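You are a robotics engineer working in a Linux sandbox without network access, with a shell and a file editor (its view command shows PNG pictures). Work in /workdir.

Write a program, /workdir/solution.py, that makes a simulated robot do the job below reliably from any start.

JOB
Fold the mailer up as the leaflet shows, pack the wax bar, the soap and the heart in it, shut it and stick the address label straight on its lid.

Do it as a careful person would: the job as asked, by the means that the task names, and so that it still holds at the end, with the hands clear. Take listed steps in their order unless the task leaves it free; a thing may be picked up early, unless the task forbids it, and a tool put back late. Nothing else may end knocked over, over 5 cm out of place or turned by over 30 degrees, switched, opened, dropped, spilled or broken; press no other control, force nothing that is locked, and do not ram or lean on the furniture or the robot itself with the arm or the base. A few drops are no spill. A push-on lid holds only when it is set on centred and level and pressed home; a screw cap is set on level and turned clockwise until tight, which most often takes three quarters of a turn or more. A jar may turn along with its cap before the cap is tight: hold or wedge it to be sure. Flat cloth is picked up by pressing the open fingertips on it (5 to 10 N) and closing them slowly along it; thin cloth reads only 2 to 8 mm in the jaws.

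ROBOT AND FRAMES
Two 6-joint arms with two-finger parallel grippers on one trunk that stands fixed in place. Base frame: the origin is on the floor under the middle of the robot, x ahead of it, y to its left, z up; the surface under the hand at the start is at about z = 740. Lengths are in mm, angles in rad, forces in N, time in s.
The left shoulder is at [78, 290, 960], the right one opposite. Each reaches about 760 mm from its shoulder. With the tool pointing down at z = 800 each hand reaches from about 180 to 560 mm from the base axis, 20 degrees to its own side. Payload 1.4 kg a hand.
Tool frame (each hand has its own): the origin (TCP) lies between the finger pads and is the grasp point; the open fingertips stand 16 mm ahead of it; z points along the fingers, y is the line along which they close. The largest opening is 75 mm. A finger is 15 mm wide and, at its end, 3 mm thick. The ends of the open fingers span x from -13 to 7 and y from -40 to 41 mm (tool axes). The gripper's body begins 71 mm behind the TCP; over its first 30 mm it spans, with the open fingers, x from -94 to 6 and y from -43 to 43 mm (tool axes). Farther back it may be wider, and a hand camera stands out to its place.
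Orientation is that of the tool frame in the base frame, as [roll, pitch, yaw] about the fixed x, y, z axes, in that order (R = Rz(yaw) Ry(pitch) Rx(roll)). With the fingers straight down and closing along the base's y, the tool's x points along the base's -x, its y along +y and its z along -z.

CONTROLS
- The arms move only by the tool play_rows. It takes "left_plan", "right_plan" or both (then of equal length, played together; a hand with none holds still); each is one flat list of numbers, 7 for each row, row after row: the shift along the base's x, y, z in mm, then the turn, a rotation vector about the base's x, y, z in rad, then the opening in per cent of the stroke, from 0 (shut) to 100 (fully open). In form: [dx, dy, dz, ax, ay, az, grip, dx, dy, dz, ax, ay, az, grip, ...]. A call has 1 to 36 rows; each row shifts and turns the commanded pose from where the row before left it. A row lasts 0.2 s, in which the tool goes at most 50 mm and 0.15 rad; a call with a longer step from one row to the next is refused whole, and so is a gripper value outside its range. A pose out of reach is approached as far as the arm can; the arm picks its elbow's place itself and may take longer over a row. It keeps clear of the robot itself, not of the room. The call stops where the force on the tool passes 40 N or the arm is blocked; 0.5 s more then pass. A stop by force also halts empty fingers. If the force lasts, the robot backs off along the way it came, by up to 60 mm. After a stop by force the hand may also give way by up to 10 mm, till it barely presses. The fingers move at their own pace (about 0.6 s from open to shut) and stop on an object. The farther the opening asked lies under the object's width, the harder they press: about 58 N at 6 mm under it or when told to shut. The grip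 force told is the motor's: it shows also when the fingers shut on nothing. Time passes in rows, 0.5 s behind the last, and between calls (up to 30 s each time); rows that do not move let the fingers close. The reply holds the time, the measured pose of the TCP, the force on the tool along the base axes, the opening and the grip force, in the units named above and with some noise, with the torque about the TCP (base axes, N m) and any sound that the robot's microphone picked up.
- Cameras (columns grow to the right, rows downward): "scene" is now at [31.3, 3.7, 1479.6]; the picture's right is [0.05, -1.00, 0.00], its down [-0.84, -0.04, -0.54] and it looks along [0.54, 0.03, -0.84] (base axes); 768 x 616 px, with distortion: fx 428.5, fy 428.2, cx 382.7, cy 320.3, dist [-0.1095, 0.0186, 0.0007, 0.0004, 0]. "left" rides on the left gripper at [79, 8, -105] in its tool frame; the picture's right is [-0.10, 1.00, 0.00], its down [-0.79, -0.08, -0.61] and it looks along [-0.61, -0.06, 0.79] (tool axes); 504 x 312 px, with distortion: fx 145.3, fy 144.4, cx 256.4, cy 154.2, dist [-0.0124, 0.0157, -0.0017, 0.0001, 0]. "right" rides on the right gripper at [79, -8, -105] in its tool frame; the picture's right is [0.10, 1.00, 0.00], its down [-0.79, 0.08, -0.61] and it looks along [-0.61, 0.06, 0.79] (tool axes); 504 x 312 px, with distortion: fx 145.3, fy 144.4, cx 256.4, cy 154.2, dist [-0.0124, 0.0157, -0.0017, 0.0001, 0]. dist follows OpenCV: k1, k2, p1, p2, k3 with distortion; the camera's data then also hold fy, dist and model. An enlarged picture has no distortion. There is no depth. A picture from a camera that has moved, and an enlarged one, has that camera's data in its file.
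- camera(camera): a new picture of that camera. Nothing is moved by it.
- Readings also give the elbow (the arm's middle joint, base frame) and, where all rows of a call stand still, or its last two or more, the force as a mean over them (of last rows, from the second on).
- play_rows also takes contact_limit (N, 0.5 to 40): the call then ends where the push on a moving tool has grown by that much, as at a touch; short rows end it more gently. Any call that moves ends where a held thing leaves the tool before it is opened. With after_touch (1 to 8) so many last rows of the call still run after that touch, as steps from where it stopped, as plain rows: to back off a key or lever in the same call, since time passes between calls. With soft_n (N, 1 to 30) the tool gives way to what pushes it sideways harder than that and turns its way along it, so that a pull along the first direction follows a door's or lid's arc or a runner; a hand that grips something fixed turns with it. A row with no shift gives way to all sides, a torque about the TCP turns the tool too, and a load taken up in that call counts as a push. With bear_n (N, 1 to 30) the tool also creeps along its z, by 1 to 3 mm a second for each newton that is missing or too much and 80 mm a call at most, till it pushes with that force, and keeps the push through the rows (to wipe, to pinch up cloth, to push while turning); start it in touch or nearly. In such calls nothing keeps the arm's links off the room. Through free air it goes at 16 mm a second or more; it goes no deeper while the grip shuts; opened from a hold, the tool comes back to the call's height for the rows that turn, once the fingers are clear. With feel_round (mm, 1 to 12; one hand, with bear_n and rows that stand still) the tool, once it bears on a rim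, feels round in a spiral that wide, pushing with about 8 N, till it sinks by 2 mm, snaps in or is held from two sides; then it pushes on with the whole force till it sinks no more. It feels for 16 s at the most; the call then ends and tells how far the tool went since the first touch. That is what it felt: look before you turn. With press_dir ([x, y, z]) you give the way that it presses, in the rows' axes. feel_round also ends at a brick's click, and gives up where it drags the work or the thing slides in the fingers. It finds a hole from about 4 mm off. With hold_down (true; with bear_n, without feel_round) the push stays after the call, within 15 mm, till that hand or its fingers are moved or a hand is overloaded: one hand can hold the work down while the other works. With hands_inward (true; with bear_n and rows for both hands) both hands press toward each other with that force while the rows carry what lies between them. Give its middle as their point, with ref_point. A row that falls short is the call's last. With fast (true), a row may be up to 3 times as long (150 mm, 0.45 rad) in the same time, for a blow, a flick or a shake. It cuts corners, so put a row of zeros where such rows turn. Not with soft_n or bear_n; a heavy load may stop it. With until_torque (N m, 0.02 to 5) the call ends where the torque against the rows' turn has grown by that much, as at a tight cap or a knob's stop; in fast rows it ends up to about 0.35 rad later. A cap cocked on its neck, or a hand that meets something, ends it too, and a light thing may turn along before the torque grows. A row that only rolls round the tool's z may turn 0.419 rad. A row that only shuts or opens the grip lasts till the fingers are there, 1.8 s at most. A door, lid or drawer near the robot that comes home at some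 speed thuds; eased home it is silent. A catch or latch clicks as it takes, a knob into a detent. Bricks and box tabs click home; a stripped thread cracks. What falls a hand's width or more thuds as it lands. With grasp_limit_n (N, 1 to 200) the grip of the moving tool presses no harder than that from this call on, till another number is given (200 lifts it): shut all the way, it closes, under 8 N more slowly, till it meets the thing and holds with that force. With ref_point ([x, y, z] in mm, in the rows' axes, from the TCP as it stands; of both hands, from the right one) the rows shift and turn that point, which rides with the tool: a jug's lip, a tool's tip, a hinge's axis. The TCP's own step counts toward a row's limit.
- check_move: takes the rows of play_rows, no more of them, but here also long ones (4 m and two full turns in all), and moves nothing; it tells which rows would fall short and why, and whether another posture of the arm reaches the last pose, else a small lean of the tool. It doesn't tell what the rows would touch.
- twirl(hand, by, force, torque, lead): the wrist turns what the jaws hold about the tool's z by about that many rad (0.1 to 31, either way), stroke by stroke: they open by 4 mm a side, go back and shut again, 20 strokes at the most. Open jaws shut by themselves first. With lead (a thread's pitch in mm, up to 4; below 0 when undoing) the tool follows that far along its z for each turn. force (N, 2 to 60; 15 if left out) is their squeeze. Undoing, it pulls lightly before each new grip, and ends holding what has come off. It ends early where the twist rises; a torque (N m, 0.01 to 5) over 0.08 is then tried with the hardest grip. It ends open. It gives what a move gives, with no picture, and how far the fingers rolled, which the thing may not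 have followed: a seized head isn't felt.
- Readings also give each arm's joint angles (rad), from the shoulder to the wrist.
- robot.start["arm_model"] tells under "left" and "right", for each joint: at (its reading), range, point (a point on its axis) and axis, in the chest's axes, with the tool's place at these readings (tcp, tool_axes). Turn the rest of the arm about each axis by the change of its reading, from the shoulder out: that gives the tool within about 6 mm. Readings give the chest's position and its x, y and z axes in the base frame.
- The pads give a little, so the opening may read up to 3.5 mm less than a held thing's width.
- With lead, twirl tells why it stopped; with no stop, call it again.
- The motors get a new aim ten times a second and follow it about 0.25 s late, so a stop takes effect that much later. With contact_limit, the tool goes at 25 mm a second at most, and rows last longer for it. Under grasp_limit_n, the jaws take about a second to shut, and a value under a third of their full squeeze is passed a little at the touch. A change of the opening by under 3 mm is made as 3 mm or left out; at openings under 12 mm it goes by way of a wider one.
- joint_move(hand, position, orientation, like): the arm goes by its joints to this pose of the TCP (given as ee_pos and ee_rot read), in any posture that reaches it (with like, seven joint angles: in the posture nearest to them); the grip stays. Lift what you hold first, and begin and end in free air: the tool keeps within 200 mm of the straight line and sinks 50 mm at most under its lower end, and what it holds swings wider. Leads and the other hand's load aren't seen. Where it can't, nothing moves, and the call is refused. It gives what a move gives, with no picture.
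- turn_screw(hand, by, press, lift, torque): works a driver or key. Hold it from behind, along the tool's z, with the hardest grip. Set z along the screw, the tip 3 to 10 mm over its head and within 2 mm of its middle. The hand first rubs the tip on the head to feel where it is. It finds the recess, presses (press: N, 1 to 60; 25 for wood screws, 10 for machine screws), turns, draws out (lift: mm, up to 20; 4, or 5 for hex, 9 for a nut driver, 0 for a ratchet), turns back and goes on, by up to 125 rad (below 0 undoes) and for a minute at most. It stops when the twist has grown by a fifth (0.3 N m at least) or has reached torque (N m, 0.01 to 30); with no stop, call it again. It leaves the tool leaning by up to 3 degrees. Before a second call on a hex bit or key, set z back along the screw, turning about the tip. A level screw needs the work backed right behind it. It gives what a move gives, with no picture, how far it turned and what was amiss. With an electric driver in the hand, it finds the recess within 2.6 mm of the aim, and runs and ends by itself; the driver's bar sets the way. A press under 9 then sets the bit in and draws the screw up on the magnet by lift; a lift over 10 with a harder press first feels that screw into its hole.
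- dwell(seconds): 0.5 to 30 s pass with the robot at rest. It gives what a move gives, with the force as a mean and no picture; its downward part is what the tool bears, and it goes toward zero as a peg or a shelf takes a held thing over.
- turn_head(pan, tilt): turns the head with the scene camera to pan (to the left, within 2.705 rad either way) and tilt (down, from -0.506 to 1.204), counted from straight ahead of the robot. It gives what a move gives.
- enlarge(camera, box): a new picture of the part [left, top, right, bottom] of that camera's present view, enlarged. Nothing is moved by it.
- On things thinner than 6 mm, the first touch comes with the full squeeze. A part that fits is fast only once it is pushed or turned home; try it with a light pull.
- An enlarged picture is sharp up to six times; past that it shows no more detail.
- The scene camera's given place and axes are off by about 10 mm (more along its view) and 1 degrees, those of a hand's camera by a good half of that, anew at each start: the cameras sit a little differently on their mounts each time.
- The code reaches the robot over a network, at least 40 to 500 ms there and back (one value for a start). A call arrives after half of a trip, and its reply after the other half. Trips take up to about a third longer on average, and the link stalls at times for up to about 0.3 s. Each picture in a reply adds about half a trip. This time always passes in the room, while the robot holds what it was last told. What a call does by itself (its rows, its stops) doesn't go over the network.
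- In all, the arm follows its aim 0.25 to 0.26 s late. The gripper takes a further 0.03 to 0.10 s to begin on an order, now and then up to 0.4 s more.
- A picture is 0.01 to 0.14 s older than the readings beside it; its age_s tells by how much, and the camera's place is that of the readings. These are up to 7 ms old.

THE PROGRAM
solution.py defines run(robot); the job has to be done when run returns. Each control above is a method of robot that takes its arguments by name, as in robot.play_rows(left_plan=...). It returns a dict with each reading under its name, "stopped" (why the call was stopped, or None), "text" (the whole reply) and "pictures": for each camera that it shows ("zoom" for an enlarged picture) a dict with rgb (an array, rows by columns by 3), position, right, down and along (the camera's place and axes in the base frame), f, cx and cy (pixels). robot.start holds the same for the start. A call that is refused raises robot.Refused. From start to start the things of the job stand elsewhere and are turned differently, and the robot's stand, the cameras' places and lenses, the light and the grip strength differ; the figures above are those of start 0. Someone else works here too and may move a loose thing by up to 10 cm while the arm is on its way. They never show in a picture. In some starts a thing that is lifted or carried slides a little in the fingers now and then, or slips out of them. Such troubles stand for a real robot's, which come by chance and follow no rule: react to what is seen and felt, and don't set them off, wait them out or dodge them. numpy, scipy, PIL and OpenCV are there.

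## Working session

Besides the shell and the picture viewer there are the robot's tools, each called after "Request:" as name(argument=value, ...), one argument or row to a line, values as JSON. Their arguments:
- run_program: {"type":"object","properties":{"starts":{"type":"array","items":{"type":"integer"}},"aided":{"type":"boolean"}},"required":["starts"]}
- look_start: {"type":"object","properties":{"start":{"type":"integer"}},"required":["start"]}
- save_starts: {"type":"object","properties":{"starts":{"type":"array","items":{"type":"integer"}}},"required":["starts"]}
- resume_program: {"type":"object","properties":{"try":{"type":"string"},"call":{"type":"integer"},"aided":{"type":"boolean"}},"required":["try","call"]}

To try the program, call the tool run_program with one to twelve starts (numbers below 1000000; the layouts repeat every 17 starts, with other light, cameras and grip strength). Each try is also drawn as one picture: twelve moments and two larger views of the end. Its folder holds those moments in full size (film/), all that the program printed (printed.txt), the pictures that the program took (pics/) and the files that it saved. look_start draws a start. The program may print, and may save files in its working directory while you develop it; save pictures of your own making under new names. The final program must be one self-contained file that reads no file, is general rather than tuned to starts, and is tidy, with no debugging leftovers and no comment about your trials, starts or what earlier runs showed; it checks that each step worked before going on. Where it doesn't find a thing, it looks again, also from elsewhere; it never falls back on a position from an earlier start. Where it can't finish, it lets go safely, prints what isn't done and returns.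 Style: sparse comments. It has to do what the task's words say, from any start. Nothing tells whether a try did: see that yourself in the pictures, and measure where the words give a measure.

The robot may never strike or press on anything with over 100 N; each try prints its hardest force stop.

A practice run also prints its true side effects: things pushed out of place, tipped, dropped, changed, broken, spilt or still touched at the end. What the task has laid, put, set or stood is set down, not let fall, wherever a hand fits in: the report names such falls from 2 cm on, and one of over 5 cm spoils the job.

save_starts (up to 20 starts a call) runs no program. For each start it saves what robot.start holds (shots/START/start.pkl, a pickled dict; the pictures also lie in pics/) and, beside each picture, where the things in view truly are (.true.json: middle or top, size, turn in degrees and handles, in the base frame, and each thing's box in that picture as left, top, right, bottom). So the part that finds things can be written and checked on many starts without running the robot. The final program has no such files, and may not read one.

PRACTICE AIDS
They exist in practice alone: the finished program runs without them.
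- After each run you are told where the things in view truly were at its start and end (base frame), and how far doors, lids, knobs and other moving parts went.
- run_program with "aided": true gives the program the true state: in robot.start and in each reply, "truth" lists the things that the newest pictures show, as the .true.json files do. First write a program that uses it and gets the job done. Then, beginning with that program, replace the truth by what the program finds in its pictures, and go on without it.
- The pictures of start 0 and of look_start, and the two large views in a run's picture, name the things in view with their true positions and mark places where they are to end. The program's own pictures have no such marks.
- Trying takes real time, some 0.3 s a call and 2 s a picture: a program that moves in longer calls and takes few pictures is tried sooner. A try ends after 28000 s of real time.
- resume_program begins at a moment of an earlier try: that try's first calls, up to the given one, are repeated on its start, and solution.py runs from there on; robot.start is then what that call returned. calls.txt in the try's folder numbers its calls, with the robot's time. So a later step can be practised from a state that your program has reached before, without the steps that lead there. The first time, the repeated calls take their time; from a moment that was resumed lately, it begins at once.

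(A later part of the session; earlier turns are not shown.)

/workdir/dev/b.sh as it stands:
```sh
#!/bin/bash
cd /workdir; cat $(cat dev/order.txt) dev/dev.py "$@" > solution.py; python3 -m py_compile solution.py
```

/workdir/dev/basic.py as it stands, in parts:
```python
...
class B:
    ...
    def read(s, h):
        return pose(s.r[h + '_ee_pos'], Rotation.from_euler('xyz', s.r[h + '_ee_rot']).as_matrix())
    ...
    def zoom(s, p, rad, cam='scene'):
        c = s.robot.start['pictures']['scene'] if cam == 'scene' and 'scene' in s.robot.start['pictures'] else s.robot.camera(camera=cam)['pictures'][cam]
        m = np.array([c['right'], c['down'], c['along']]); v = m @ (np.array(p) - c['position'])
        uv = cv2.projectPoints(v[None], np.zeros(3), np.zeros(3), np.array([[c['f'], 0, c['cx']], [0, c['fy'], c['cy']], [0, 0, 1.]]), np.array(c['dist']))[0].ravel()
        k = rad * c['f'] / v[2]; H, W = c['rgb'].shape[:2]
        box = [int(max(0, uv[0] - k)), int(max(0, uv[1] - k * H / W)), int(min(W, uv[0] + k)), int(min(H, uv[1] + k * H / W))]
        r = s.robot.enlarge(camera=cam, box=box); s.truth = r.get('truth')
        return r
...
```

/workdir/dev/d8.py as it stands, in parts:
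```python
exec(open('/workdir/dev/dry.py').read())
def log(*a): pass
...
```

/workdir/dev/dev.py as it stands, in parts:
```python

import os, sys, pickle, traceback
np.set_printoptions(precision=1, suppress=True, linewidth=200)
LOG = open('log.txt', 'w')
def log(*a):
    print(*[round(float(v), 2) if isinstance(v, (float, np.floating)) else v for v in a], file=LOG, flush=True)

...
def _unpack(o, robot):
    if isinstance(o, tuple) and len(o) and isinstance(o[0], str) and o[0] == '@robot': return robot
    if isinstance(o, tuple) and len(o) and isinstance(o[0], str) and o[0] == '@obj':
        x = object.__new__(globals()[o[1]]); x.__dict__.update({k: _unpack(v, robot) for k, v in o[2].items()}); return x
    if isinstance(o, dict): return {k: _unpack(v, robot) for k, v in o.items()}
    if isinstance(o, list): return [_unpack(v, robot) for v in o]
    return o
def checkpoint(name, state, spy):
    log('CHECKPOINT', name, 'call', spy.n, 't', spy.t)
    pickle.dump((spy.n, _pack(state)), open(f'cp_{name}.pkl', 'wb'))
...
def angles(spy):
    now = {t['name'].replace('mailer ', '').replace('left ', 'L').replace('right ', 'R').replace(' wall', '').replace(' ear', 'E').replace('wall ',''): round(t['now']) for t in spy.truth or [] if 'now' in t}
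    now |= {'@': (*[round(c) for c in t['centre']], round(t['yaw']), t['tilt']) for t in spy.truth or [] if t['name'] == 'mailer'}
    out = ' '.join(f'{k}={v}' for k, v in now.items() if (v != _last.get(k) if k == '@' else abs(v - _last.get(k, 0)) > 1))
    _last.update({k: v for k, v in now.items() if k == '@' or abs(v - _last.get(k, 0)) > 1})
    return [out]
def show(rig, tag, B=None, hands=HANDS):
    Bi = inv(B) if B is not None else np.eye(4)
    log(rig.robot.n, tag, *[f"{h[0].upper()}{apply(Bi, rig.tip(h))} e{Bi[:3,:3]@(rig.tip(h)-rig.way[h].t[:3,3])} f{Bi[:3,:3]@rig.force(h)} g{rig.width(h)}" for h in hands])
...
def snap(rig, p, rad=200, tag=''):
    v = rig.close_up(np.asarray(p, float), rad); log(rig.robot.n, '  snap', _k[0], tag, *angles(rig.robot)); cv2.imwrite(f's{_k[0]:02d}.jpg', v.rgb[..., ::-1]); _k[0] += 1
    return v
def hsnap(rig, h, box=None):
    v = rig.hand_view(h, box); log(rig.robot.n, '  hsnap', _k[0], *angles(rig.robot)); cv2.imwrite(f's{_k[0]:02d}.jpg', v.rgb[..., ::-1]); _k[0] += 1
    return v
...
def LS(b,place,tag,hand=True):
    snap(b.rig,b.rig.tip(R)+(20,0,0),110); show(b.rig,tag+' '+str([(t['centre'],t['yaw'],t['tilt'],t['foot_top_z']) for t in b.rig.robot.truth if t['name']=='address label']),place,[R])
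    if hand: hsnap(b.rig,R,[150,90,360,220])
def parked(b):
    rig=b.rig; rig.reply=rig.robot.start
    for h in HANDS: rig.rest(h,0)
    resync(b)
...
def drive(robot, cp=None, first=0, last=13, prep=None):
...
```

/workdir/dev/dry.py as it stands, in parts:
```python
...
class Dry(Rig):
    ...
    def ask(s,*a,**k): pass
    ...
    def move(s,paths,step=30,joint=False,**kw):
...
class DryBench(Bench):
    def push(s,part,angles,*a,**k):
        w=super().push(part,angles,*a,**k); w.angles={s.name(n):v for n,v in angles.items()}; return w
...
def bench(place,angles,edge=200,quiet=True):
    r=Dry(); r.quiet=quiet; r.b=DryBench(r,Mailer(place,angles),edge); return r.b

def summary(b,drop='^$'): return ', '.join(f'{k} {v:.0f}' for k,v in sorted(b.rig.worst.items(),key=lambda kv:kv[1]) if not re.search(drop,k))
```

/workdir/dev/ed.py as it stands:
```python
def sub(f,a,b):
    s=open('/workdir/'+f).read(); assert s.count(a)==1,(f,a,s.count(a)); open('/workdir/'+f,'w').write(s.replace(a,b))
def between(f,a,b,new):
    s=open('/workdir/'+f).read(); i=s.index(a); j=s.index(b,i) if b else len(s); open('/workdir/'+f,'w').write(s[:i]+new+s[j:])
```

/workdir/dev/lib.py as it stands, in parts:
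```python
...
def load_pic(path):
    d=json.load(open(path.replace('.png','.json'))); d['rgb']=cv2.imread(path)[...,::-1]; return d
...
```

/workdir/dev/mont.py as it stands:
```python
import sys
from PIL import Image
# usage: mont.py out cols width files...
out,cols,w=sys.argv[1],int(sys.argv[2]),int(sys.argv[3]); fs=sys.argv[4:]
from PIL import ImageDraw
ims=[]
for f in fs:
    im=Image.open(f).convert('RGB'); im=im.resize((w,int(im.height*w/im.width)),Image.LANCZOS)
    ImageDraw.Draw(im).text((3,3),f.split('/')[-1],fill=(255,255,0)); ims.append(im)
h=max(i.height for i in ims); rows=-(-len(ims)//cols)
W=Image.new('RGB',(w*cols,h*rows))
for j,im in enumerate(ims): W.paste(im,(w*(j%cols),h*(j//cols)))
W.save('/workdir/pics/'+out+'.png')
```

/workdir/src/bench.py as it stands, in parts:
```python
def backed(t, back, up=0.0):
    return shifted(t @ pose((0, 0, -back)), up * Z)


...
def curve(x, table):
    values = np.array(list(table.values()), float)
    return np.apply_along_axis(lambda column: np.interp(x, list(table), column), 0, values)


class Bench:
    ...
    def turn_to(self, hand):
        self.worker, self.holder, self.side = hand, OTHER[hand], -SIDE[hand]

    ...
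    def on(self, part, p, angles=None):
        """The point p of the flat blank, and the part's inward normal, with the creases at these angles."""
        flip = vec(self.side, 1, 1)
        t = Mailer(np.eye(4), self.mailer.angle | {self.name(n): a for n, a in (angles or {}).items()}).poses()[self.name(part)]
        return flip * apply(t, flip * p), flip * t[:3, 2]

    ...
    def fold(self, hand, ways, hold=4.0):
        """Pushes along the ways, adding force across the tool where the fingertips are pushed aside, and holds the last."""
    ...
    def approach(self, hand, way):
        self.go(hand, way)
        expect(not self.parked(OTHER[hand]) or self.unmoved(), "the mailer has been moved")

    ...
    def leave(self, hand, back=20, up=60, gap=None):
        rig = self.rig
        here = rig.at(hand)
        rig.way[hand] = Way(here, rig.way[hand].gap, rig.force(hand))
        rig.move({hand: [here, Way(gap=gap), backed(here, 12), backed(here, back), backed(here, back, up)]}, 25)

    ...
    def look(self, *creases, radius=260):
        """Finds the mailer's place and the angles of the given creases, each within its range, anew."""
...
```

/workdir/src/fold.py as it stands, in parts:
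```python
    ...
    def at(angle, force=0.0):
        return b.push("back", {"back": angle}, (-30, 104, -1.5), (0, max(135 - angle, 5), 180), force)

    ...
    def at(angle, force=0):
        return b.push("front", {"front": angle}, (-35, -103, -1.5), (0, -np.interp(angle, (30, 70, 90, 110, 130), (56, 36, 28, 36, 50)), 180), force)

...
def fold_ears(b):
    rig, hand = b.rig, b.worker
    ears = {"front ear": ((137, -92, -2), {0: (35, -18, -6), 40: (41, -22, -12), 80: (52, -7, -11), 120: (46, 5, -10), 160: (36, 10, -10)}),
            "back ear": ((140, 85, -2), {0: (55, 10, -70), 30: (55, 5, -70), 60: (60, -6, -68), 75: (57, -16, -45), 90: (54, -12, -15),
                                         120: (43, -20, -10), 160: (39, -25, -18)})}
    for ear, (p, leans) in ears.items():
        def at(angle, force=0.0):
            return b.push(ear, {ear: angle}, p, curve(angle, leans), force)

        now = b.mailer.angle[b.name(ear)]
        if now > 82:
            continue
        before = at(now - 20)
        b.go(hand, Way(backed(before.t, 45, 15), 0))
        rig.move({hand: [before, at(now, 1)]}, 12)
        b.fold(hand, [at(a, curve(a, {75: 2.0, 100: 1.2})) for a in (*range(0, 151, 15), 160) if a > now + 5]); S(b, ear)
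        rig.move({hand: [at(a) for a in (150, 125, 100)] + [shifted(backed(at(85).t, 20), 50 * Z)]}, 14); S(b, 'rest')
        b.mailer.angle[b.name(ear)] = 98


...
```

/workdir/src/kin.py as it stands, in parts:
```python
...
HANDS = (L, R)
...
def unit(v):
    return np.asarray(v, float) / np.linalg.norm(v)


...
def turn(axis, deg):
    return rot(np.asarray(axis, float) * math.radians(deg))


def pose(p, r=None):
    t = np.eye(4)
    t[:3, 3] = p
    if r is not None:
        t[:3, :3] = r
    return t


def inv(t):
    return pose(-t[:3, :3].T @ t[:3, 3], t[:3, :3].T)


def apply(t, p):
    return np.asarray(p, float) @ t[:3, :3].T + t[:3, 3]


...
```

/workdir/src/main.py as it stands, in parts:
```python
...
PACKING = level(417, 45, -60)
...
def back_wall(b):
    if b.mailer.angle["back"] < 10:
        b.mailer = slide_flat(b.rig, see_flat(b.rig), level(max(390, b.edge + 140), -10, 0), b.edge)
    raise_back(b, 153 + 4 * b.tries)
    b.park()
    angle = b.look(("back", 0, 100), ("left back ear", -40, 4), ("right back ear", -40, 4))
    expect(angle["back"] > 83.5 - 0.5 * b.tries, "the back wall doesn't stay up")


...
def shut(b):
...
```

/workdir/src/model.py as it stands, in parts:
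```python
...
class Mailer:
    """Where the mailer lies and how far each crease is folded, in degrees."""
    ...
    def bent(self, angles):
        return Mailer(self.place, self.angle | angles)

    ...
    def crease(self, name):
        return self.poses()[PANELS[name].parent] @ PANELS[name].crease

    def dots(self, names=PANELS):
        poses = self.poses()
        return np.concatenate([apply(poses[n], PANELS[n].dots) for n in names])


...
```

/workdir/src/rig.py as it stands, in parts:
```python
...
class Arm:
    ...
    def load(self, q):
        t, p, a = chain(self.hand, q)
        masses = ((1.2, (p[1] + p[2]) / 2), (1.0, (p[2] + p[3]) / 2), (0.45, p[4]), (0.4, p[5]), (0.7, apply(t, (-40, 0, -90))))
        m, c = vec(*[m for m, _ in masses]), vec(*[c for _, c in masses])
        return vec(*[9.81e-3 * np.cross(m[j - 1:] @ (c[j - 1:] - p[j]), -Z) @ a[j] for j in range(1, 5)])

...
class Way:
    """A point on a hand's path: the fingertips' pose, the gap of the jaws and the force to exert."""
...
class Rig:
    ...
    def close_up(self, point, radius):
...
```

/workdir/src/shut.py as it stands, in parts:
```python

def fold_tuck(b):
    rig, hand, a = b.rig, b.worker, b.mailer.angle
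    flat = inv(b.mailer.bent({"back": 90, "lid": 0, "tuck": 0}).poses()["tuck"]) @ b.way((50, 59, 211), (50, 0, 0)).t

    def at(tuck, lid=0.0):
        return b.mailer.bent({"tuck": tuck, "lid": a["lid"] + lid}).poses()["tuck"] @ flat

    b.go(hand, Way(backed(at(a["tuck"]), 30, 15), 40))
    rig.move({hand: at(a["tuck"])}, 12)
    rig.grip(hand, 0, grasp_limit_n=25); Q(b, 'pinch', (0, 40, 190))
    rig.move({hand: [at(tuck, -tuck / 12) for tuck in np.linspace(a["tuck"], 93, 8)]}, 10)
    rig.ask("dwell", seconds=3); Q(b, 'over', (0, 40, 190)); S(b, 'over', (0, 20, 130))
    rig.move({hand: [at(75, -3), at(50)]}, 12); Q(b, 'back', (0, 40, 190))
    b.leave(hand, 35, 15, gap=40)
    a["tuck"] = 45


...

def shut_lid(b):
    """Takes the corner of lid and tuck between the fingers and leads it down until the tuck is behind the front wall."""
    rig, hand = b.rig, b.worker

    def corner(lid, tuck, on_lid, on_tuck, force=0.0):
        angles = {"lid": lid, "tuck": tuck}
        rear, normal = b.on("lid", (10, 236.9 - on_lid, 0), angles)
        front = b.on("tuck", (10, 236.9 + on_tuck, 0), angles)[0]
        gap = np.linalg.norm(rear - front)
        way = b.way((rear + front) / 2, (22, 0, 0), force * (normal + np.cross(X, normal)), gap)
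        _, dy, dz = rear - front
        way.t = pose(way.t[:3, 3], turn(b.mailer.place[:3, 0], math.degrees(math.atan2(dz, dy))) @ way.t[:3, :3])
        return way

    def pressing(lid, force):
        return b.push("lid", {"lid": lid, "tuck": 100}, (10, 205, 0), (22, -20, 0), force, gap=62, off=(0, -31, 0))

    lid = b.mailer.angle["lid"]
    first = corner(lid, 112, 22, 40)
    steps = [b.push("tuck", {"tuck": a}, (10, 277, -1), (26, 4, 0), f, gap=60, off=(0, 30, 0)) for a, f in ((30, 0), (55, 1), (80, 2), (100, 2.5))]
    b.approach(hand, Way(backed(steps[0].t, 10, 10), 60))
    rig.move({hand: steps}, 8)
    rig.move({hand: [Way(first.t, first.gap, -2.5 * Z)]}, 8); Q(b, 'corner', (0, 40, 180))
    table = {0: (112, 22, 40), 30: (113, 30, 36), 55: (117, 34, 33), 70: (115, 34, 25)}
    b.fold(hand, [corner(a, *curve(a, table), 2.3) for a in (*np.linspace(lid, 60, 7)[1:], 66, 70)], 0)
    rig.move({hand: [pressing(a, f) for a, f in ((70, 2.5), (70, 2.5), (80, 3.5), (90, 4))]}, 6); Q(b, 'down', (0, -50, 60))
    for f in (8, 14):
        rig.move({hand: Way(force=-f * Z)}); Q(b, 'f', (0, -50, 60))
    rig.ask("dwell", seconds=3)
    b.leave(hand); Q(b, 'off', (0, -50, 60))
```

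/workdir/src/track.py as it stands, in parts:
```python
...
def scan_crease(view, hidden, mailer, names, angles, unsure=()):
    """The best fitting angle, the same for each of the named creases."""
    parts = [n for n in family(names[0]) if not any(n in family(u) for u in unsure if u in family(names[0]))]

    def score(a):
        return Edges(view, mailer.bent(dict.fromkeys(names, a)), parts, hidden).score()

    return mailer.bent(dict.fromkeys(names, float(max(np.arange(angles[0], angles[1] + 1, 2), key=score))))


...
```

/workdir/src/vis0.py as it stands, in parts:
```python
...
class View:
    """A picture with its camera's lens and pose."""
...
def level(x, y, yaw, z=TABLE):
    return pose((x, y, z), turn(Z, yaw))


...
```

```bash
cd /workdir; cat dev/lib.py dev/dry.py; sed -n 1,6p runs/072_start33/calls.txt | cut -c1-200; awk 'NR>=120 && NR<=140' runs/072_start33/calls.txt | cut -c1-120; ls runs/072_start33/pics | sed -n 60,90p | tr '\n' ' '
```

```text
import time,sys,os,pickle,json,glob
os.chdir('/workdir')
_files=[l.strip() for l in open('dev/order.txt') if l.strip()]
exec(compile(''.join(open(f).read() for f in _files),'<src>','exec'),globals())
np.set_printoptions(precision=1, suppress=True, linewidth=200)
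def load_pic(path):
    d=json.load(open(path.replace('.png','.json'))); d['rgb']=cv2.imread(path)[...,::-1]; return d
def truth_of(s):
    out={}
    for g in glob.glob(f'shots/{s}/pics/*.true.json'):
        d=json.load(open(g)); out|={t['name']:t for t in (d if isinstance(d,list) else d['things'])}
    return out
exec(open('/workdir/dev/lib.py').read())
def log(*a): print(*a)
def show(*a): pass
def checkpoint(*a): pass
def S(b,tag,*a,**k): print('--',tag)
P=Q=S
REST={'front':79,'back':78,'front ear':98,'back ear':98,'wing':90,'tuck':80,'lid':0,'outer':51,'top':26,'inner':29}
class FakeRobot:
    def __getattr__(s,k): return lambda **kw: {'text':'','stopped':None}
class Dry(Rig):
    quiet=True
    def __init__(s):
        s.robot=FakeRobot(); s.arm={h:Arm(h) for h in HANDS}; s.way={h:Way(PARK[h],0) for h in HANDS}; s.ang={}; s.clicked=False; s.rel=None; s.worst={}
    def at(s,h): return s.way[h].t
    def width(s,h): return max(s.way[h].gap,2.5)
    def force(s,h): return s.way[h].force
    def ask(s,*a,**k): pass
    def settle(s,*a,**k): pass
    def check(s,ways,ang,moving):
        m=s.b.mailer.bent(ang); poses=m.poses(); out={}
        sh={h:Shape(s.arm[h],w.t,w.gap) for h,w in ways.items()}; cmd={}
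        for h,w in ways.items():
            q,_=s.arm[h].joints(w.t); cmd[h]=Shape(s.arm[h],s.arm[h].tip(q+s.arm[h].lever(q)@w.force/s.GAIN),w.gap) if w.force.any() else sh[h]
        for h,w in ways.items():
            k=h[0].upper()
            if not s.carrying:
              for n in PANELS:
                d=apply(poses[n],PANELS[n].dots); r=np.min([np.linalg.norm(d-apply(w.t,(0,j*w.gap/2,0)),axis=1) for j in (1,-1)],0); ok=(r>14)&(r<330)
                if ok.any(): out[k+':'+n]=(sh[h].distance(d[ok])-1.35-np.minimum(8,0.1*r[ok]-1)).min()
            if h in moving:
                bl=sh[h].balls()[:-7]
                out[k+' room']=min(sh[h].room,cmd[h].room+.08)*100-12; out[k+' table']=sh[h].off_table()-8; out[k+' trunk']=cmd[h].off_trunk()-12
                out[k+' feeder']=(np.maximum(bl[:,1]+270,bl[:,2]-820)-bl[:,3]).min()-8; out[k+' leaflet']=(680+0.2*(bl[:,2]-740)-bl[:,0]-bl[:,3]).min()-10
        out['apart']=min(sh[L].apart(sh[R]),cmd[L].apart(cmd[R]))-15
        return out
    carrying=False
    def move(s,paths,step=30,joint=False,**kw):
        paths={h:p if isinstance(p,list) else [p] for h,p in paths.items() if p is not None}
        for i,(here,there) in enumerate(s.legs(paths)):
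            a0=s.ang; a1=dict(a0)
            for p in paths.values(): a1|=getattr(p[min(i,len(p)-1)],'angles',{})
            worst={}
            for u in ((.25,.5,.75,1) if joint else (.5,1)):
                ways=dict(s.way)
                for h,w in there.items():
                    t=blend(here[h].t,w.t,u)
                    if joint: qa,qb=(s.arm[h].joints(x.t)[0] for x in (here[h],w)); t=s.arm[h].tip(qa+(qb-qa)*u)
                    ways[h]=Way(t,w.gap,w.force)
                for k,v in s.check(ways,{n:a0.get(n,s.b.mailer.angle[n])*(1-u)+a*u for n,a in a1.items()},there).items(): worst[k]=min(worst.get(k,99),v)
            s.ang=a1; s.way|=there
            bad=sorted((v,k) for k,v in worst.items() if v<0)
            for v,k in bad: s.worst[k]=min(s.worst.get(k,0),v)
            if s.quiet!=2 and (bad or not s.quiet):
                print(' '.join(f"{h[0].upper()}{np.round(apply(inv(s.b.mailer.place),w.t[:3,3])).astype(int)} q{np.round(np.degrees(s.arm[h].joints(w.t)[0])).astype(int)}" for h,w in there.items()),'J' if joint else '',', '.join(f'{k} {v:.0f}' for v,k in bad[:5]))
        return True
    def travel(s,paths,**kw): return s.move(paths,joint=True)
class DryBench(Bench):
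    def push(s,part,angles,*a,**k):
        w=super().push(part,angles,*a,**k); w.angles={s.name(n):v for n,v in angles.items()}; return w
    def fold(s,hand,ways,hold=0): s.rig.move({hand:ways}); return 0
    def look(s,*cr,**k):
        s.mailer=s.mailer.bent({s.name(n):REST[n.replace('left ','').replace('right ','')] for c in cr for n in c[0].split('+')}); s.rig.ang={}; return s.mailer.angle
    def carry(s,*a,**k):
        s.rig.carrying=True; r=super().carry(*a,**k); s.rig.carrying=False; return r
def bench(place,angles,edge=200,quiet=True):
    r=Dry(); r.quiet=quiet; r.b=DryBench(r,Mailer(place,angles),edge); return r.b

def summary(b,drop='^$'): return ', '.join(f'{k} {v:.0f}' for k,v in sorted(b.rig.worst.items(),key=lambda kv:kv[1]) if not re.search(drop,k))
1 4.2 s play_rows
2 5.6 s turn_head
3 6.0 s camera
4 6.6 s camera
5 7.3 s enlarge
6 11.8 s play_rows
120 264.8 s play_rows
121 268.4 s play_rows
122 271.5 s play_rows
123 271.8 s enlarge
124 273.1 s enlarge
125 276.7 s play_rows
126 277.0 s enlarge
127 278.7 s play_rows
128 281.0 s play_rows
129 284.5 s play_rows
130 285.8 s play_rows
131 290.2 s play_rows
132 295.1 s dwell
133 295.5 s enlarge
134 301.7 s play_rows
135 305.4 s play_rows
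136 308.9 s play_rows
137 312.0 s play_rows
138 312.3 s enlarge
139 317.8 s play_rows
140 318.1 s enlarge
068_zoom.png 080_zoom.json 080_zoom.png 082_zoom.json 082_zoom.png 095_zoom.json 095_zoom.png 097_zoom.json 097_zoom.png 110_zoom.json 110_zoom.png 111_scene.json 111_scene.png 112_zoom.json 112_zoom.png 117_scene.json 117_scene.png 118_zoom.json 118_zoom.png 123_scene.json 123_scene.png 124_zoom.json 124_zoom.png 128_scene.json 128_scene.png 129_zoom.json 129_zoom.png 138_zoom.json 138_zoom.png 139_zoom.json 139_zoom.png 
```

```bash
cd /workdir; python3 dev/mont.py a 3 520 runs/072_start33/s{07,10,11}.jpg; python3 - <<'E'
import re
L=open('/workdir/runs/072_start33/log.txt').read().split('\n')
k=0
for l in L[:60]:
    print(l[:100])
E
```

```text
calibrated left [2.5 0.8 1.2 0.5 1.  1.  0.6 1.1] True
calibrated right [0.4 1.1 0.9 0.8 0.7 1.2 1.5 0.7 0.9] True
survey 192.4 [-14.6   6.   -0. ] [448.0 -232.0 33.0] 
CHECKPOINT survey call 45 t 88.2
==== 0 moving the goods aside
good wax bar 0.75 (array([346.8, 158. ]), 27)
good soap 0.69 (array([219.3, 167. ]), 99)
good heart 1.18 (array([486.3, 113. ]), -108)
good wax bar 0.75 (array([346.8, 158. ]), 30)
good soap 0.67 (array([277.8, 239. ]), 96)
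good heart 1.18 (array([486.3, 113. ]), -108)
park soap (47, 15, 0) [560. 450. 740.] 0
good soap 0.54 (array([277.8, 236. ]), 96)
good wax bar 0.75 (array([346.8, 158. ]), 30)
good soap 0.78 (array([555.3, 452. ]), 18)
good heart 1.18 (array([486.3, 113. ]), -108)
park wax bar (41, 15, 0) [565. 350. 740.] 0
good wax bar 0.8 (array([348.3, 159.5]), 30)
good wax bar 0.88 (array([558.3, 356. ]), 6)
good soap 0.77 (array([555.3, 452. ]), 18)
good heart 1.18 (array([486.3, 113. ]), -108)
park heart (51, 15, 0) [370. 462. 740.] 0
good heart 1.24 (array([490.8, 113. ]), -108)
good wax bar 0.88 (array([558.3, 356. ]), 6)
good soap 0.77 (array([555.3, 452. ]), 15)
good heart 1.26 (array([358.8, 459.5]), -60)
CHECKPOINT 0 call 87 t 181.0
==== 1 raising the back wall
plan [433.2 -225.9 33.0]  -> [413.8 -61.4 33.0]  [-15. 210.] [ 90. -45.]
91 stroke L[277.6 177.3 743.6] e[-0.9  0.2  0.9] f[-0.3  1.9 -4.8] g0.0 R[509.7  22.1 748.2] e[4.2 1
plan [427.6 -42.6 39.7]  -> [382.8 -28.0 -0.0]  [ 30. 210.] [ -45. -105.]
96 stroke L[442.8 179.8 745.6] e[-10.1   2.6   2.9] f[ 3.4 -1.4 -6.4] g0.0 R[ 297.5 -103.2  745.4] e
plan [400.0 -33.5 5.3]  -> [390.0 -10.0 0.0]  [ 30. 210.] [ -30. -105.]
101 stroke L[421.1 209.8 744.9] e[-2.8  1.   2.2] f[ 1.2  1.6 -5.2] g0.0 R[ 356.6 -107.1  745.3] e[ 
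112 under tuck flap=4 lid=12 back=13 @=(403, -21, 742, -1, 0) L[-30.  259.5  75.7] e[ 0.   4.5 -4.3]
look 0.88 [391.1 -8.0 0.6] back=13.7 lid=11.2 tuck=4.1 
118 over back=144 lid=0 LbackE=-20 tuck flap=1 @=(403, -21, 741, -1, 0) L[-29.7  25.3  28.4] e[0.3 5
look 0.91 [391.1 -8.3 0.6] back=82.4 LbackE=-7.7 RbackE=-7.3 LbackE=-7
RETRY the back wall doesn't stay up
look 0.91 [391.1 -8.4 0.6] back=82.4 LbackE=-7.7 RbackE=-7.3 
look 0.94 [391.0 -8.3 0.6] back=82.4 LbackE=-7.7 RbackE=-7.3 back=82
133 over back=147 LbackE=-28 L[-31.9  19.7  28.5] e[-1.9  1.   7. ] f[ -0.1  -5.7 -13.5] g0.0
look 0.83 [391.1 -8.1 0.6] back=94.0 LbackE=-0.1 LbackE=-13
CHECKPOINT 1 call 138 t 312.0
==== 2 raising the front wall
go left 1 0.0
look 0.83 [390.9 -8.3 0.5] back=94.0 LbackE=-0.1 back=86 RbackE=-13
RETRY the tuck is not in the fingers
look 0.7 [395.2 -7.9 0.3] back=94.0 LbackE=-0.1 @=(407, -20, 741, -1, 0)
go left 1 0.0
look 0.78 [395.1 -8.1 0.2] back=94.0 LbackE=-0.1 
RETRY the tuck is not in the fingers
look 0.68 [397.5 -7.8 0.3] back=94.0 LbackE=-0.1 lid=2 @=(409, -20, 741, -1, 0)
go left 1 0.0
look 0.78 [397.3 -7.8 0.2] back=94.0 LbackE=-0.1 
go right 6 0.0
look 0.92 [425.0 44.7 -23.5] front=-1.6 back=84.7 LbackE=-0.1 back=84 @=(438, 31, 741, -25, 0)
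177 over L[-37.7  18.7   1.5] e[-8.   1.7 -0.5] f[ -0.2  -0.5 -23.3] g16.8 R[-36.  -31.5  16.1] e[ -
178   snap 19  @=(438, 32, 741, -25, 0)
go left 14 0.0
```

View /workdir/pics/a.png

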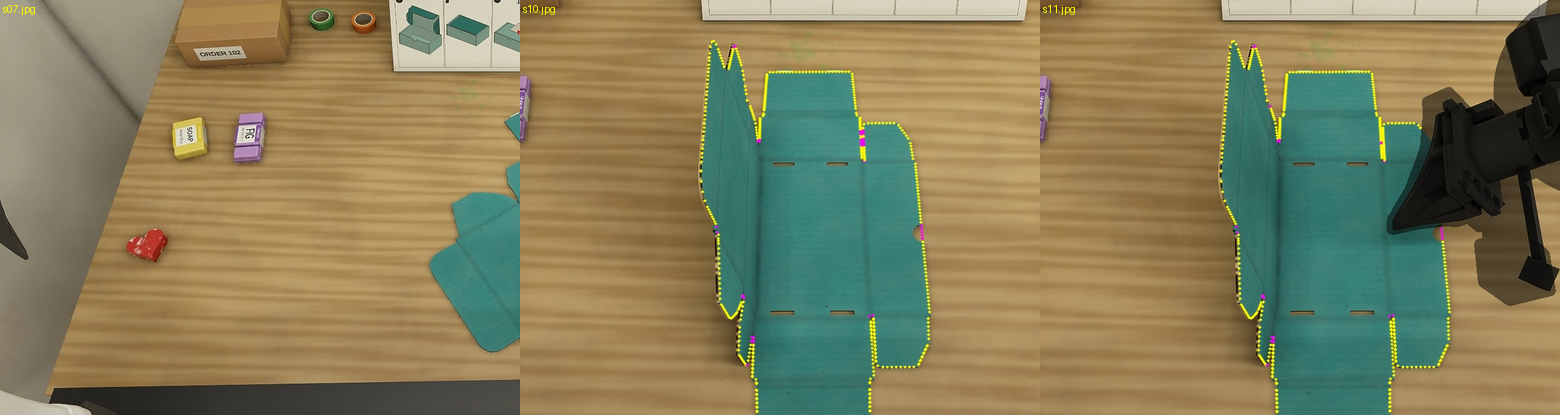

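```bash
cd /workdir; python3 dev/mont.py a 2 640 runs/072_start33/s{12,15}.jpg; grep -n "def restore" -A4 dev/dev.py >/dev/null; ls runs/072_start33/pics | wc -l; sed -n 1,75p src/vis0.py
```

```text
410


TABLE = 740.0
CARD = 2.7


class View:
    """A picture with its camera's lens and pose."""

    def __init__(self, pic):
        self.rgb = np.ascontiguousarray(pic["rgb"])
        self.h, self.w = self.rgb.shape[:2]
        self.f = vec(pic["f"], pic.get("fy", pic["f"]))
        self.c = vec(pic["cx"], pic["cy"])
        self.dist = np.asarray(pic.get("dist", np.zeros(5)), float)
        axes = np.array([pic["right"], pic["down"], pic["along"]], float).T
        self.given = pose(pic["position"], Rotation.from_matrix(axes).as_matrix())
        self.pose = self.given
        r, g, b = np.moveaxis(self.rgb.astype(np.float32), -1, 0)
        self.tint = (g + b) / 2 - r
        self.hue = self.tint / (r + g + b + 30)
        self.teal = (self.tint > 0.17 * (g + r) + 4) & (g > 0.8 * b)
        self.wood = (r - b > 0.17 * (r + b) + 6) & (g > 0.6 * r) & (r > 45)

    def project(self, points, at=None):
        v = apply(inv(self.pose if at is None else at), points)
        n = v[..., :2] / np.maximum(v[..., 2:], 1.0)
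        x, y = n[..., 0], n[..., 1]
        k1, k2, p1, p2, _ = self.dist
        r2 = np.minimum(x * x + y * y, 6.0)
        k = 1 + k1 * r2 + k2 * r2 * r2
        bent = np.stack([x * k + 2 * p1 * x * y + p2 * (r2 + 2 * x * x), y * k + p1 * (r2 + 2 * y * y) + 2 * p2 * x * y], -1)
        return np.where(v[..., 2:] > 5, bent * self.f + self.c, -1e4)

    def rays(self, uv):
        k = vec((self.f[0], 0, self.c[0]), (0, self.f[1], self.c[1]), (0, 0, 1))
        n = cv2.undistortPoints(np.asarray(uv, float).reshape(-1, 1, 2), k, self.dist)[:, 0]
        return np.column_stack([n, np.ones(len(n))]) @ self.pose[:3, :3].T

    def on_level(self, uv, z):
        d = self.rays(uv)
        return self.pose[:3, 3] + d * ((z - self.pose[2, 3]) / d[:, 2:])

    def sample(self, image, uv, outside=0.0):
        uv = np.asarray(uv, np.float32)
        flat = uv.reshape(-1, 2)
        n = len(flat)
        flat = np.concatenate([flat, np.zeros((-n % 512, 2), np.float32)]).reshape(-1, 512, 2)
        out = cv2.remap(np.asarray(image, np.float32), flat, None, cv2.INTER_LINEAR, borderValue=(outside,) * 4)
        return out.reshape(-1, *image.shape[2:])[:n].reshape(*uv.shape[:-1], *image.shape[2:])

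    def inside(self, uv, margin=2):
        return ((uv >= margin) & (uv <= vec(self.w, self.h) - 1 - margin)).all(-1)


def level(x, y, yaw, z=TABLE):
    return pose((x, y, z), turn(Z, yaw))


def yaw_of(t):
    return math.degrees(math.atan2(t[1, 0], t[0, 0]))


def along_polygon(poly, spacing, margin=2.0, closed=True):
    """Points along a polygon's sides with each side's direction."""
    points, tangents = [], []
    for a, b in zip(poly, np.roll(poly, -1, 0) if closed else poly[1:]):
        length = np.linalg.norm(b - a)
        if length > 2 * margin + 1:
            n = max(1, int((length - 2 * margin) / spacing))
            for s in margin + (np.arange(n) + 0.5) * (length - 2 * margin) / n:
                points.append(a + (b - a) * s / length)
                tangents.append((b - a) / length)
    return np.array(points), np.array(tangents)
```

View /workdir/pics/a.png

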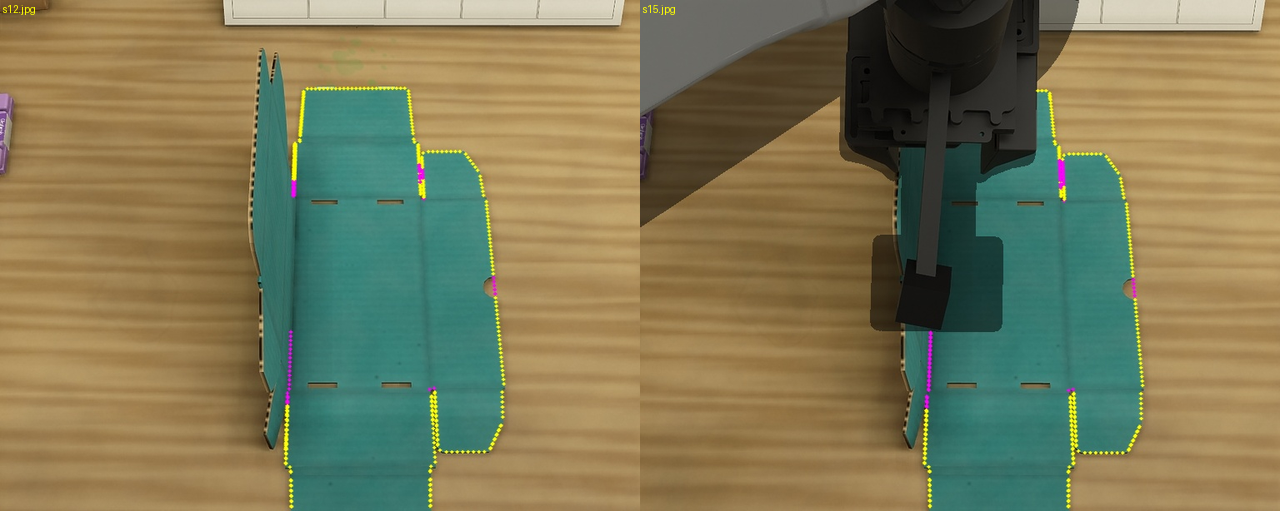

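```bash
cd /workdir
python3 - <<'E'
exec(open('dev/ed.py').read())
sub('src/track.py','''    return mailer.bent(dict.fromkeys(names, float(max(np.arange(angles[0], angles[1] + 1, 2), key=score))))''',
'''    lever = np.linalg.norm(apply(inv(mailer.crease(names[0])), mailer.dots(parts))[:, ::2], axis=1).max()
    return mailer.bent(dict.fromkeys(names, float(max(np.arange(angles[0], angles[1] + 1, min(2, 180 / lever)), key=score))))''')
sub('src/main.py','153 + 4 * b.tries','156 + 3 * b.tries')
sub('src/main.py','("back", 0, 100), ("left back ear"','("back", 0, 90), ("left back ear"')
sub('src/fold.py','before = at(now - 20)','before = at(now - 25)')
sub('dev/dev.py',"log('CHECKPOINT', name, 'call', spy.n, 't', spy.t)","log('CHECKPOINT', name, 'call', spy.n, 't', spy.t, 'cpu', round(time.process_time()))")
sub('dev/dev.py',"import os, sys,","import os, sys, time,")
E
cat > dev/t8.py <<'E'
exec(open('/workdir/dev/lib.py').read())
src=open('dev/dev.py').read().replace("LOG = open('log.txt', 'w')","LOG=sys.stdout")
exec(src)
class R0: start={}; Refused=Exception
def load_cp(p):
    n,st=pickle.load(open('runs/'+p,'rb')); return _unpack(st,None)[0]
def view_of(run,n,b):
    v=View(load_pic(f'runs/{run}/pics/{n:03d}_zoom.png')); v.pose=b.rig.scene.pose; return v
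E
cat > dev/t9.py <<'E'
exec(open('/workdir/dev/t8.py').read())
b=load_cp('072_start33/cp_1.pkl')
print([l for l in os.listdir('runs/072_start33/pics') if 'zoom.png' in l and 130<int(l[:3])<160])
class Rb: truth=None
b.rig.robot=Rb()
def keep(im): cv2.imwrite('pics/a.png',im[...,::-1])
for n in (129,138,139,150):
  try:
    v=view_of('072_start33',n,b)
  except Exception as e: continue
  b.rig.close_up=lambda *a: v
  b.mailer=b.mailer.bent({"back": 85, "lid": 0, "tuck": 0, "left back ear": -15, "right back ear": -15})
  t=time.time(); b.look(("back", 0, 100), ("left back ear", -40, 4), ("right back ear", -40, 4)); print(n,time.time()-t)
E
python3 dev/t9.py
```

```text
['151_zoom.png', '152_zoom.png', '145_zoom.png', '154_zoom.png', '138_zoom.png', '139_zoom.png']
look 0.84 [391.0 -8.1 0.6] back=0.3 LbackE=-0.2 RbackE=1.2 
129 1.713897466659546
look 0.0 [391.0 -8.1 0.6] LbackE=-40.0 RbackE=-40.0 
look 0.0 [391.0 -8.1 0.6] LbackE=-40.0 RbackE=-40.0 Traceback (most recent call last):
  File "/workdir/dev/t9.py", line 13, in <module>
    t=time.time(); b.look(("back", 0, 100), ("left back ear", -40, 4), ("right back ear", -40, 4)); print(n,time.time()-t)
                   ~~~~~~^^^^^^^^^^^^^^^^^^^^^^^^^^^^^^^^^^^^^^^^^^^^^^^^^^^^^^^^^^^^^^^^^^^^^^^^^
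  File "<src>", line 1144, in look
  File "<src>", line 1143, in look
  File "<src>", line 288, in expect
Failed: the mailer is not to be made out
```

```bash
cd /workdir; cat >> dev/t8.py <<'E'
def pic_of(run,k):
    s=cv2.resize(cv2.imread(f'runs/{run}/s{k:02d}.jpg'),(64,52)).astype(float)
    return min((np.abs(cv2.resize(cv2.imread(p),(64,52))-s).mean(),int(os.path.basename(p)[:3])) for p in glob.glob(f'runs/{run}/pics/*zoom.png'))[1]
E
cat > dev/t9.py <<'E'
exec(open('/workdir/dev/t8.py').read())
b=load_cp('072_start33/cp_1.pkl')
class Rb: truth=None
b.rig.robot=Rb()
def keep(im): cv2.imwrite('pics/a.png',im[...,::-1])
for k in (9,12):
  n=pic_of('072_start33',k); v=view_of('072_start33',n,b)
  b.rig.close_up=lambda *a: v
  b.mailer=b.mailer.bent({"back": 85, "lid": 0, "tuck": 0, "left back ear": -15, "right back ear": -15})
  t=time.time(); b.look(("back", 0, 100), ("left back ear", -40, 4), ("right back ear", -40, 4)); print(n,time.time()-t)
E
python3 dev/t9.py
```

```text
look 0.91 [391.1 -8.3 0.6] back=82.4 LbackE=-7.7 RbackE=-7.5 
151 1.6169347763061523
look 0.94 [391.0 -8.1 0.6] back=87.0 LbackE=-12.8 RbackE=-38.3 
168 1.3802964687347412
```

```bash
cd /workdir; python3 - <<'E'
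exec(open('dev/ed.py').read())
sub('src/main.py','("left back ear", -40, 4), ("right back ear", -40, 4))','("left back ear+right back ear", -24, 2))')
s=open('src/shut.py').read()
i=s.index('def shut_lid(b):')
s=s[:i]+'''def shut_lid(b):
    """Wedges the corner of lid and tuck between the fingers and leads it down until the tuck is behind the front wall."""
    rig, hand = b.rig, b.worker

    def corner(lid, tuck, across=0.0, along=0.0, gap=None, on_lid=ON_LID):
        """The front finger on the tuck, pushing across and along the lid, and the rear one on the lid or a gap away."""
        def tips(angle):
            return [b.on(part, (10, 236.9 + d, 0), {"lid": lid, "tuck": angle})[0] for part, d in (("lid", -on_lid), ("tuck", 42))]

        rear, front = tips(max(tuck, 112))
        span, normal = rear - front, b.on("lid", Z, {"lid": lid})[1]
        gap = gap or np.linalg.norm(span)
        way = b.way(tips(tuck)[1] + gap / 2 * unit(span), (LEAN_X, 0, 0), across * normal + along * np.cross(X, normal), gap)
        way.t = pose(way.t[:3, 3], turn(b.mailer.place[:3, 0], math.degrees(math.atan2(span[2], span[1]))) @ way.t[:3, :3])
        way.angles = {"lid": lid, "tuck": tuck}
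        return way

    def pressing(lid, force):
        return b.push("lid", {"lid": lid, "tuck": 100}, (10, 205, 0), (22, -25, 0), force, gap=62, off=(0, -31, 0))

    lid, tuck = b.mailer.angle["lid"], b.mailer.angle["tuck"]
    b.approach(hand, Way(backed(corner(lid, tuck - 20, gap=66).t, 10, 10), 66))
    rig.move({hand: [corner(lid, tuck - 10, gap=66), corner(lid + 1, 60, 0.5, 1.5, 66), corner(lid + 3, 85, 0, 3, 64), corner(lid + 4, 106, 0, 4, 58)]}, 8); V(b, 'pushed')
    rig.move({hand: [corner(lid + 4, 112, 0, 4)] * 3 + [corner(lid + 4, 121, 0, 3)] * 5}, grasp_limit_n=25); V(b, 'wedged')
    for a in np.linspace(lid + 4, 68, 7)[1:]:
        rig.move({hand: corner(a, 121, 2.2, curve(a, {20: 3.0, 60: 1.5}))}, 8); V(b, 'led', False)
    rig.move({hand: [pressing(a, f) for a, f in ((72, 2.5), (72, 2.5), (80, 3.5), (90, 4))]}, 6); V(b, 'down')
    for f in (8, 14):
        rig.move({hand: Way(force=-f * Z)}); Q(b, 'f', (0, -50, 60))
    rig.ask("dwell", seconds=3)
    b.leave(hand); Q(b, 'off', (0, -50, 60))
'''
s=s.replace("def fold_tuck(b):","ON_LID, LEAN_X = 30, 22\n\n\ndef fold_tuck(b):")
open('src/shut.py','w').write(s)
open('dev/dev.py','a').write('''def V(b,tag,pic=True):
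    if pic: snap(b.rig,apply(b.mailer.place,(0,0,110)),150); hsnap(b.rig,b.worker,[130,40,380,195])
    else: b.rig.close_up(apply(b.mailer.place,(0,-40,110)),60)
    show(b.rig,tag+' '+angles(b.rig.robot)[0],b.mailer.place,[b.worker])
''')
E
cat > dev/d10.py <<'E'
exec(open('/workdir/dev/dry.py').read())
def log(*a): pass
def S(*a,**k): pass
Q=LS=keep=V=S
F={f'{h} {e}':90 for h in HANDS for e in ('front ear','back ear','outer','top','inner','wing')}|{'front':89,'back':89,'tuck':42,'lid':1}
for hand in (L,R):
 for LEAN_X in (22,10,32):
  for ON_LID in (26,34):
    src=open('src/shut.py').read(); exec(src[src.index('def shut_lid'):])
    b=bench(PACKING,F,quiet=2); b.turn_to(hand); shut_lid(b); print(hand,LEAN_X,ON_LID,summary(b)[:120])
E
python3 dev/d10.py
```

```text
left 22 26 L room -28
left 22 34 L room -40
left 10 26 L room -44
left 10 34 L room -61
left 32 26 
left 32 34 
right 22 26 R room -153, R:tuck -3
right 22 34 R room -184
right 10 26 R room -162
right 10 34 R room -192
right 32 26 R room -146, R:tuck -7
right 32 34 R room -176
```

```bash
cd /workdir; cat > dev/d10.py <<'E'
exec(open('/workdir/dev/dry.py').read())
def log(*a): pass
def S(*a,**k): pass
Q=LS=keep=V=S
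F={f'{h} {e}':90 for h in HANDS for e in ('front ear','back ear','outer','top','inner','wing')}|{'front':89,'back':89,'tuck':42,'lid':1}
ON_LID,LEAN_X=28,30
b=bench(PACKING,F,quiet=False); b.turn_to(L); shut_lid(b)
for LEAN_X in (28,32,36):
 for ON_LID in (24,28):
  out=[]
  for p in ((417,45,-60),(440,45,-60),(395,45,-60),(417,70,-68),(417,20,-52),(435,30,-68)):
    src=open('src/shut.py').read(); exec(src[src.index('def shut_lid'):])
    b=bench(level(*p),F,quiet=2); b.turn_to(L); shut_lid(b); out.append(summary(b)[:30])
  print(LEAN_X,ON_LID,out)
E
python3 dev/d10.py
```

```text
L[-15  80 227] q[ 16  42  49  77  57 -35] J 
L[-10  70 205] q[ 17  40  58  69  57 -34]  
L[-10  54 191] q[ 19  35  69  61  58 -32]  
L[-10  43 173] q[ 21  32  78  54  60 -31]  
L[-10  40 159] q[ 22  31  82  49  61 -30]  
L[-10  35 156] q[ 22  31  84  48  61 -29]  
L[-10  35 156] q[ 22  31  84  48  61 -29]  
L[-10  35 156] q[ 22  31  84  48  61 -29]  
L[-10  36 154] q[ 24  27  90  42  68 -29]  
L[-10  36 154] q[ 24  27  90  42  68 -29]  
L[-10  36 154] q[ 24  27  90  42  68 -29]  
L[-10  36 154] q[ 24  27  90  42  68 -29]  
L[-10  36 154] q[ 24  27  90  42  68 -29]  
L[-10  20 148] q[ 30  20 101  31  78 -28]  
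L[-10   6 139] q[ 37  16 111  20  90 -27]  
L[-10  -7 128] q[ 43  15 119  10 102 -27]  
L[-10 -17 115] q[ 50  16 125  -1 114 -28]  
L[-10 -25 100] q[ 55  21 130 -14 125 -31]  
L[-10 -30  83] q[ 60  29 133 -28 136 -37]  
L[ -7 -46  80] q[ 51  25 114  14 111 -14]  
L[ -7 -46  80] q[ 51  25 114  14 111 -14]  
L[ -7 -49  69] q[ 52  26 115  12 111 -13]  
L[ -7 -51  54] q[ 52  28 116   9 111 -13]  
L[ -7 -51  54] q[ 52  28 116   9 111 -13]  
L[ -7 -51  54] q[ 52  28 116   9 111 -13]  
L[ -7 -51  54] q[ 52  28 116   9 111 -13]  
L[ -7 -51  54] q[ 52  28 116   9 111 -13]  
L[-12 -56  64] q[ 53  26 117  11 111 -12]  
L[-15 -59  71] q[ 53  24 117  12 112 -12]  
L[-15 -59 131] q[ 53  17 111  25 112 -12]  
28 24 ['', 'L room -3', '', 'L room -9', '', 'L room -24']
28 28 ['L room -0', 'L room -25', '', 'L room -36', '', 'L room -29']
32 24 ['L:lid -0', 'L:lid -0', 'L:lid -0', 'L:lid -0', 'L:lid -0', 'L room -10, L:lid -0']
32 28 ['', '', '', 'L room -10', '', 'L room -24']
36 24 ['L:tuck -0, L:lid -0', 'L:tuck -0, L:lid -0', 'L:tuck -0, L:lid -0', 'L:tuck -0, L:lid -0', 'L:tuck -0, L:lid -0', 'L:tuck -0, L:lid -0']
36 28 ['', '', '', '', '', 'L room -6']
```

```bash
cd /workdir; sed -i 's/^ON_LID, LEAN_X = 30, 22/ON_LID, LEAN_X = 26, 33/' src/shut.py; cat dev/e32.py; cat > dev/e33.py <<'E'
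exec_src=0
E

```

```text
def prep(b):
    b.mailer=Mailer(level(401,64,-89.6),b.mailer.angle|{'right outer':89,'right top':88,'right inner':88,'right front ear':90,'right back ear':90})
    b.rig.clicked=False; parked(b)
def run(robot): drive(robot,'069_start9/cp_left_wall.pkl',7,12,prep)
TRIES=2
```

```bash
cd /workdir; ls runs/069_start9/*.pkl; head -5 runs/071_start9/log.txt | cut -c1-200; cat > dev/e33.py <<'E'
def prep(b):
    b.mailer=Mailer(level(401,64,-89.6),b.mailer.angle|{'right outer':89,'right top':88,'right inner':88,'right front ear':90,'right back ear':90})
    b.rig.clicked=False; parked(b)
STEPS=STEPS[:10]+STEPS[11:]
def run(robot): drive(robot,'069_start9/cp_left_wall.pkl',7,12,prep)
TRIES=1
E
dev/b.sh dev/e33.py
```

```text
runs/069_start9/cp_back_wall.pkl
runs/069_start9/cp_clear_goods.pkl
runs/069_start9/cp_ears.pkl
runs/069_start9/cp_front_wall.pkl
runs/069_start9/cp_left_wall.pkl
runs/069_start9/cp_survey.pkl
resync left 0.0 0.46
resync right 0.0 0.55
look 0.49 [402.0 63.8 -89.4] front=87.6 back=88.5 LfrontE=90.0 LbackE=90.0 Louter=88.9 Ltop=87.2 Linner=87.2 RfrontE=90.0 RbackE=90.0 Router=89.0 Rtop=88.0 Rinner=88.0 Ltop=91 Louter=90 Linner=88 fron
==== 7 folding the tuck
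look 0.75 [432.8 95.9 -89.5] front=87.6 back=88.5 lid=2.1 LfrontE=90.0 LbackE=90.0 Louter=88.9 Ltop=87.2 Linner=87.2 RfrontE=90.0 RbackE=90.0 Router=89.0 Rtop=88.0 Rinner=88.0 back=89 RfrontE=90 Rinne
```

Request:
resume_program(
  try="069_start9",
  call=425,
  aided=true,
)

```text
start 9: the program ran to its end; ended at 1108 s after 130 calls; force stops 0; side effects: none; picture: runs/073_start9/film.png
truly, at the start (base frame, mm): mailer middle [396.0, -48.0, 741.0], turned -78.0 degrees; wax bar middle [411.0, 388.0, 748.0], turned -70.0 degrees; mailer inside top [400.0, -48.0, 743.0], turned -78.0 degrees; soap middle [561.0, 380.0, 748.0], turned -51.0 degrees; heart middle [442.0, 232.0, 748.0], turned -10.0 degrees; address label middle [577.0, -362.0, 815.0], turned -81.0 degrees; mailer left inner wall middle [354.0, 146.0, 741.0], turned to 0.0 degrees (shut 90.0, open 0.0); mailer left wall top middle [361.0, 113.0, 741.0], turned to 0.0 degrees (shut 90.0, open 0.0); mailer left outer wall middle [368.0, 79.0, 741.0], turned to -0.0 degrees (shut 90.0, open 0.0); mailer left front ear middle [283.0, 51.0, 741.0], turned to -0.0 degrees (shut 90.0, open 0.0); mailer left back ear middle [457.0, 89.0, 741.0], turned to 0.0 degrees (shut 90.0, open 0.0); mailer right inner wall middle [438.0, -243.0, 741.0], turned to 0.0 degrees (shut 90.0, open 0.0); mailer right front ear middle [334.0, -186.0, 741.0], turned to -0.0 degrees (shut 90.0, open 0.0); mailer left lid wing middle [549.0, 97.0, 741.0], turned to 0.0 degrees (shut 90.0, open 0.0); mailer right wall top middle [430.0, -210.0, 741.0], turned to 0.0 degrees (shut 90.0, open 0.0); mailer right outer wall middle [423.0, -176.0, 741.0], turned to -0.0 degrees (shut 90.0, open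 0.0)
truly, at the end (base frame, mm): mailer middle [303.0, -12.0, 741.0], turned -57.0 degrees; wax bar middle [484.0, 467.0, 748.0], turned 22.0 degrees; mailer inside top [307.0, -10.0, 743.0], turned -57.0 degrees; soap middle [561.0, 380.0, 748.0], turned -51.0 degrees; heart middle [383.0, 468.0, 748.0], turned 120.0 degrees; address label middle [329.0, -39.0, 744.0], turned 67.0 degrees; mailer left lid wing middle [282.0, 80.0, 861.0], turned to 86.2 degrees (shut 90.0, open 0.0); mailer right front ear middle [327.0, -110.0, 772.0], turned to 89.6 degrees (shut 90.0, open 0.0); mailer right wall top middle [355.0, -92.0, 804.0], turned to 92.4 degrees (shut 90.0, open 0.0); mailer left wall top middle [252.0, 69.0, 804.0], turned to 90.8 degrees (shut 90.0, open 0.0); mailer right lid wing middle [382.0, -74.0, 862.0], turned to 70.3 degrees (shut 90.0, open 0.0); mailer right outer wall middle [356.0, -95.0, 773.0], turned to 89.6 degrees (shut 90.0, open 0.0); mailer left outer wall middle [250.0, 71.0, 773.0], turned to 89.6 degrees (shut 90.0, open 0.0); label feeder middle [617.0, -355.0, 777.0], turned -81.0 degrees; mailer right inner wall middle [353.0, -89.0, 773.0], turned to 86.9 degrees (shut 90.0, open 0.0); mailer left inner wall middle [254.0, 65.0, 773.0], turned to 88.5 degrees (shut 90.0, open 0.0)
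truly, parts that move: mailer left inner wall turns from 90 (shut) to 0 (open) degrees: 0 at the start, 0 to 88.5 on the way, 88.5 at the end; mailer left wall top turns from 90 (shut) to 0 (open) degrees: 0 at the start, 0 to 90.9 on the way, 90.8 at the end; mailer left outer wall turns from 90 (shut) to 0 (open) degrees: -0 at the start, -0 to 89.6 on the way, 89.6 at the end; mailer left front ear turns from 90 (shut) to 0 (open) degrees: -0 at the start, -0 to 89.5 on the way, 89.5 at the end; mailer left back ear turns from 90 (shut) to 0 (open) degrees: 0 at the start, 0 to 89.5 on the way, 89.5 at the end; mailer right inner wall turns from 90 (shut) to 0 (open) degrees: 0 at the start, 0 to 86.9 on the way, 86.9 at the end; mailer right front ear turns from 90 (shut) to 0 (open) degrees: -0 at the start, -0 to 89.6 on the way, 89.6 at the end; mailer left lid wing turns from 90 (shut) to 0 (open) degrees: 0 at the start, 0 to 148.8 on the way, 86.2 at the end
Trouble: the mailer has been moved
Trouble: the label is not all on the lid
```

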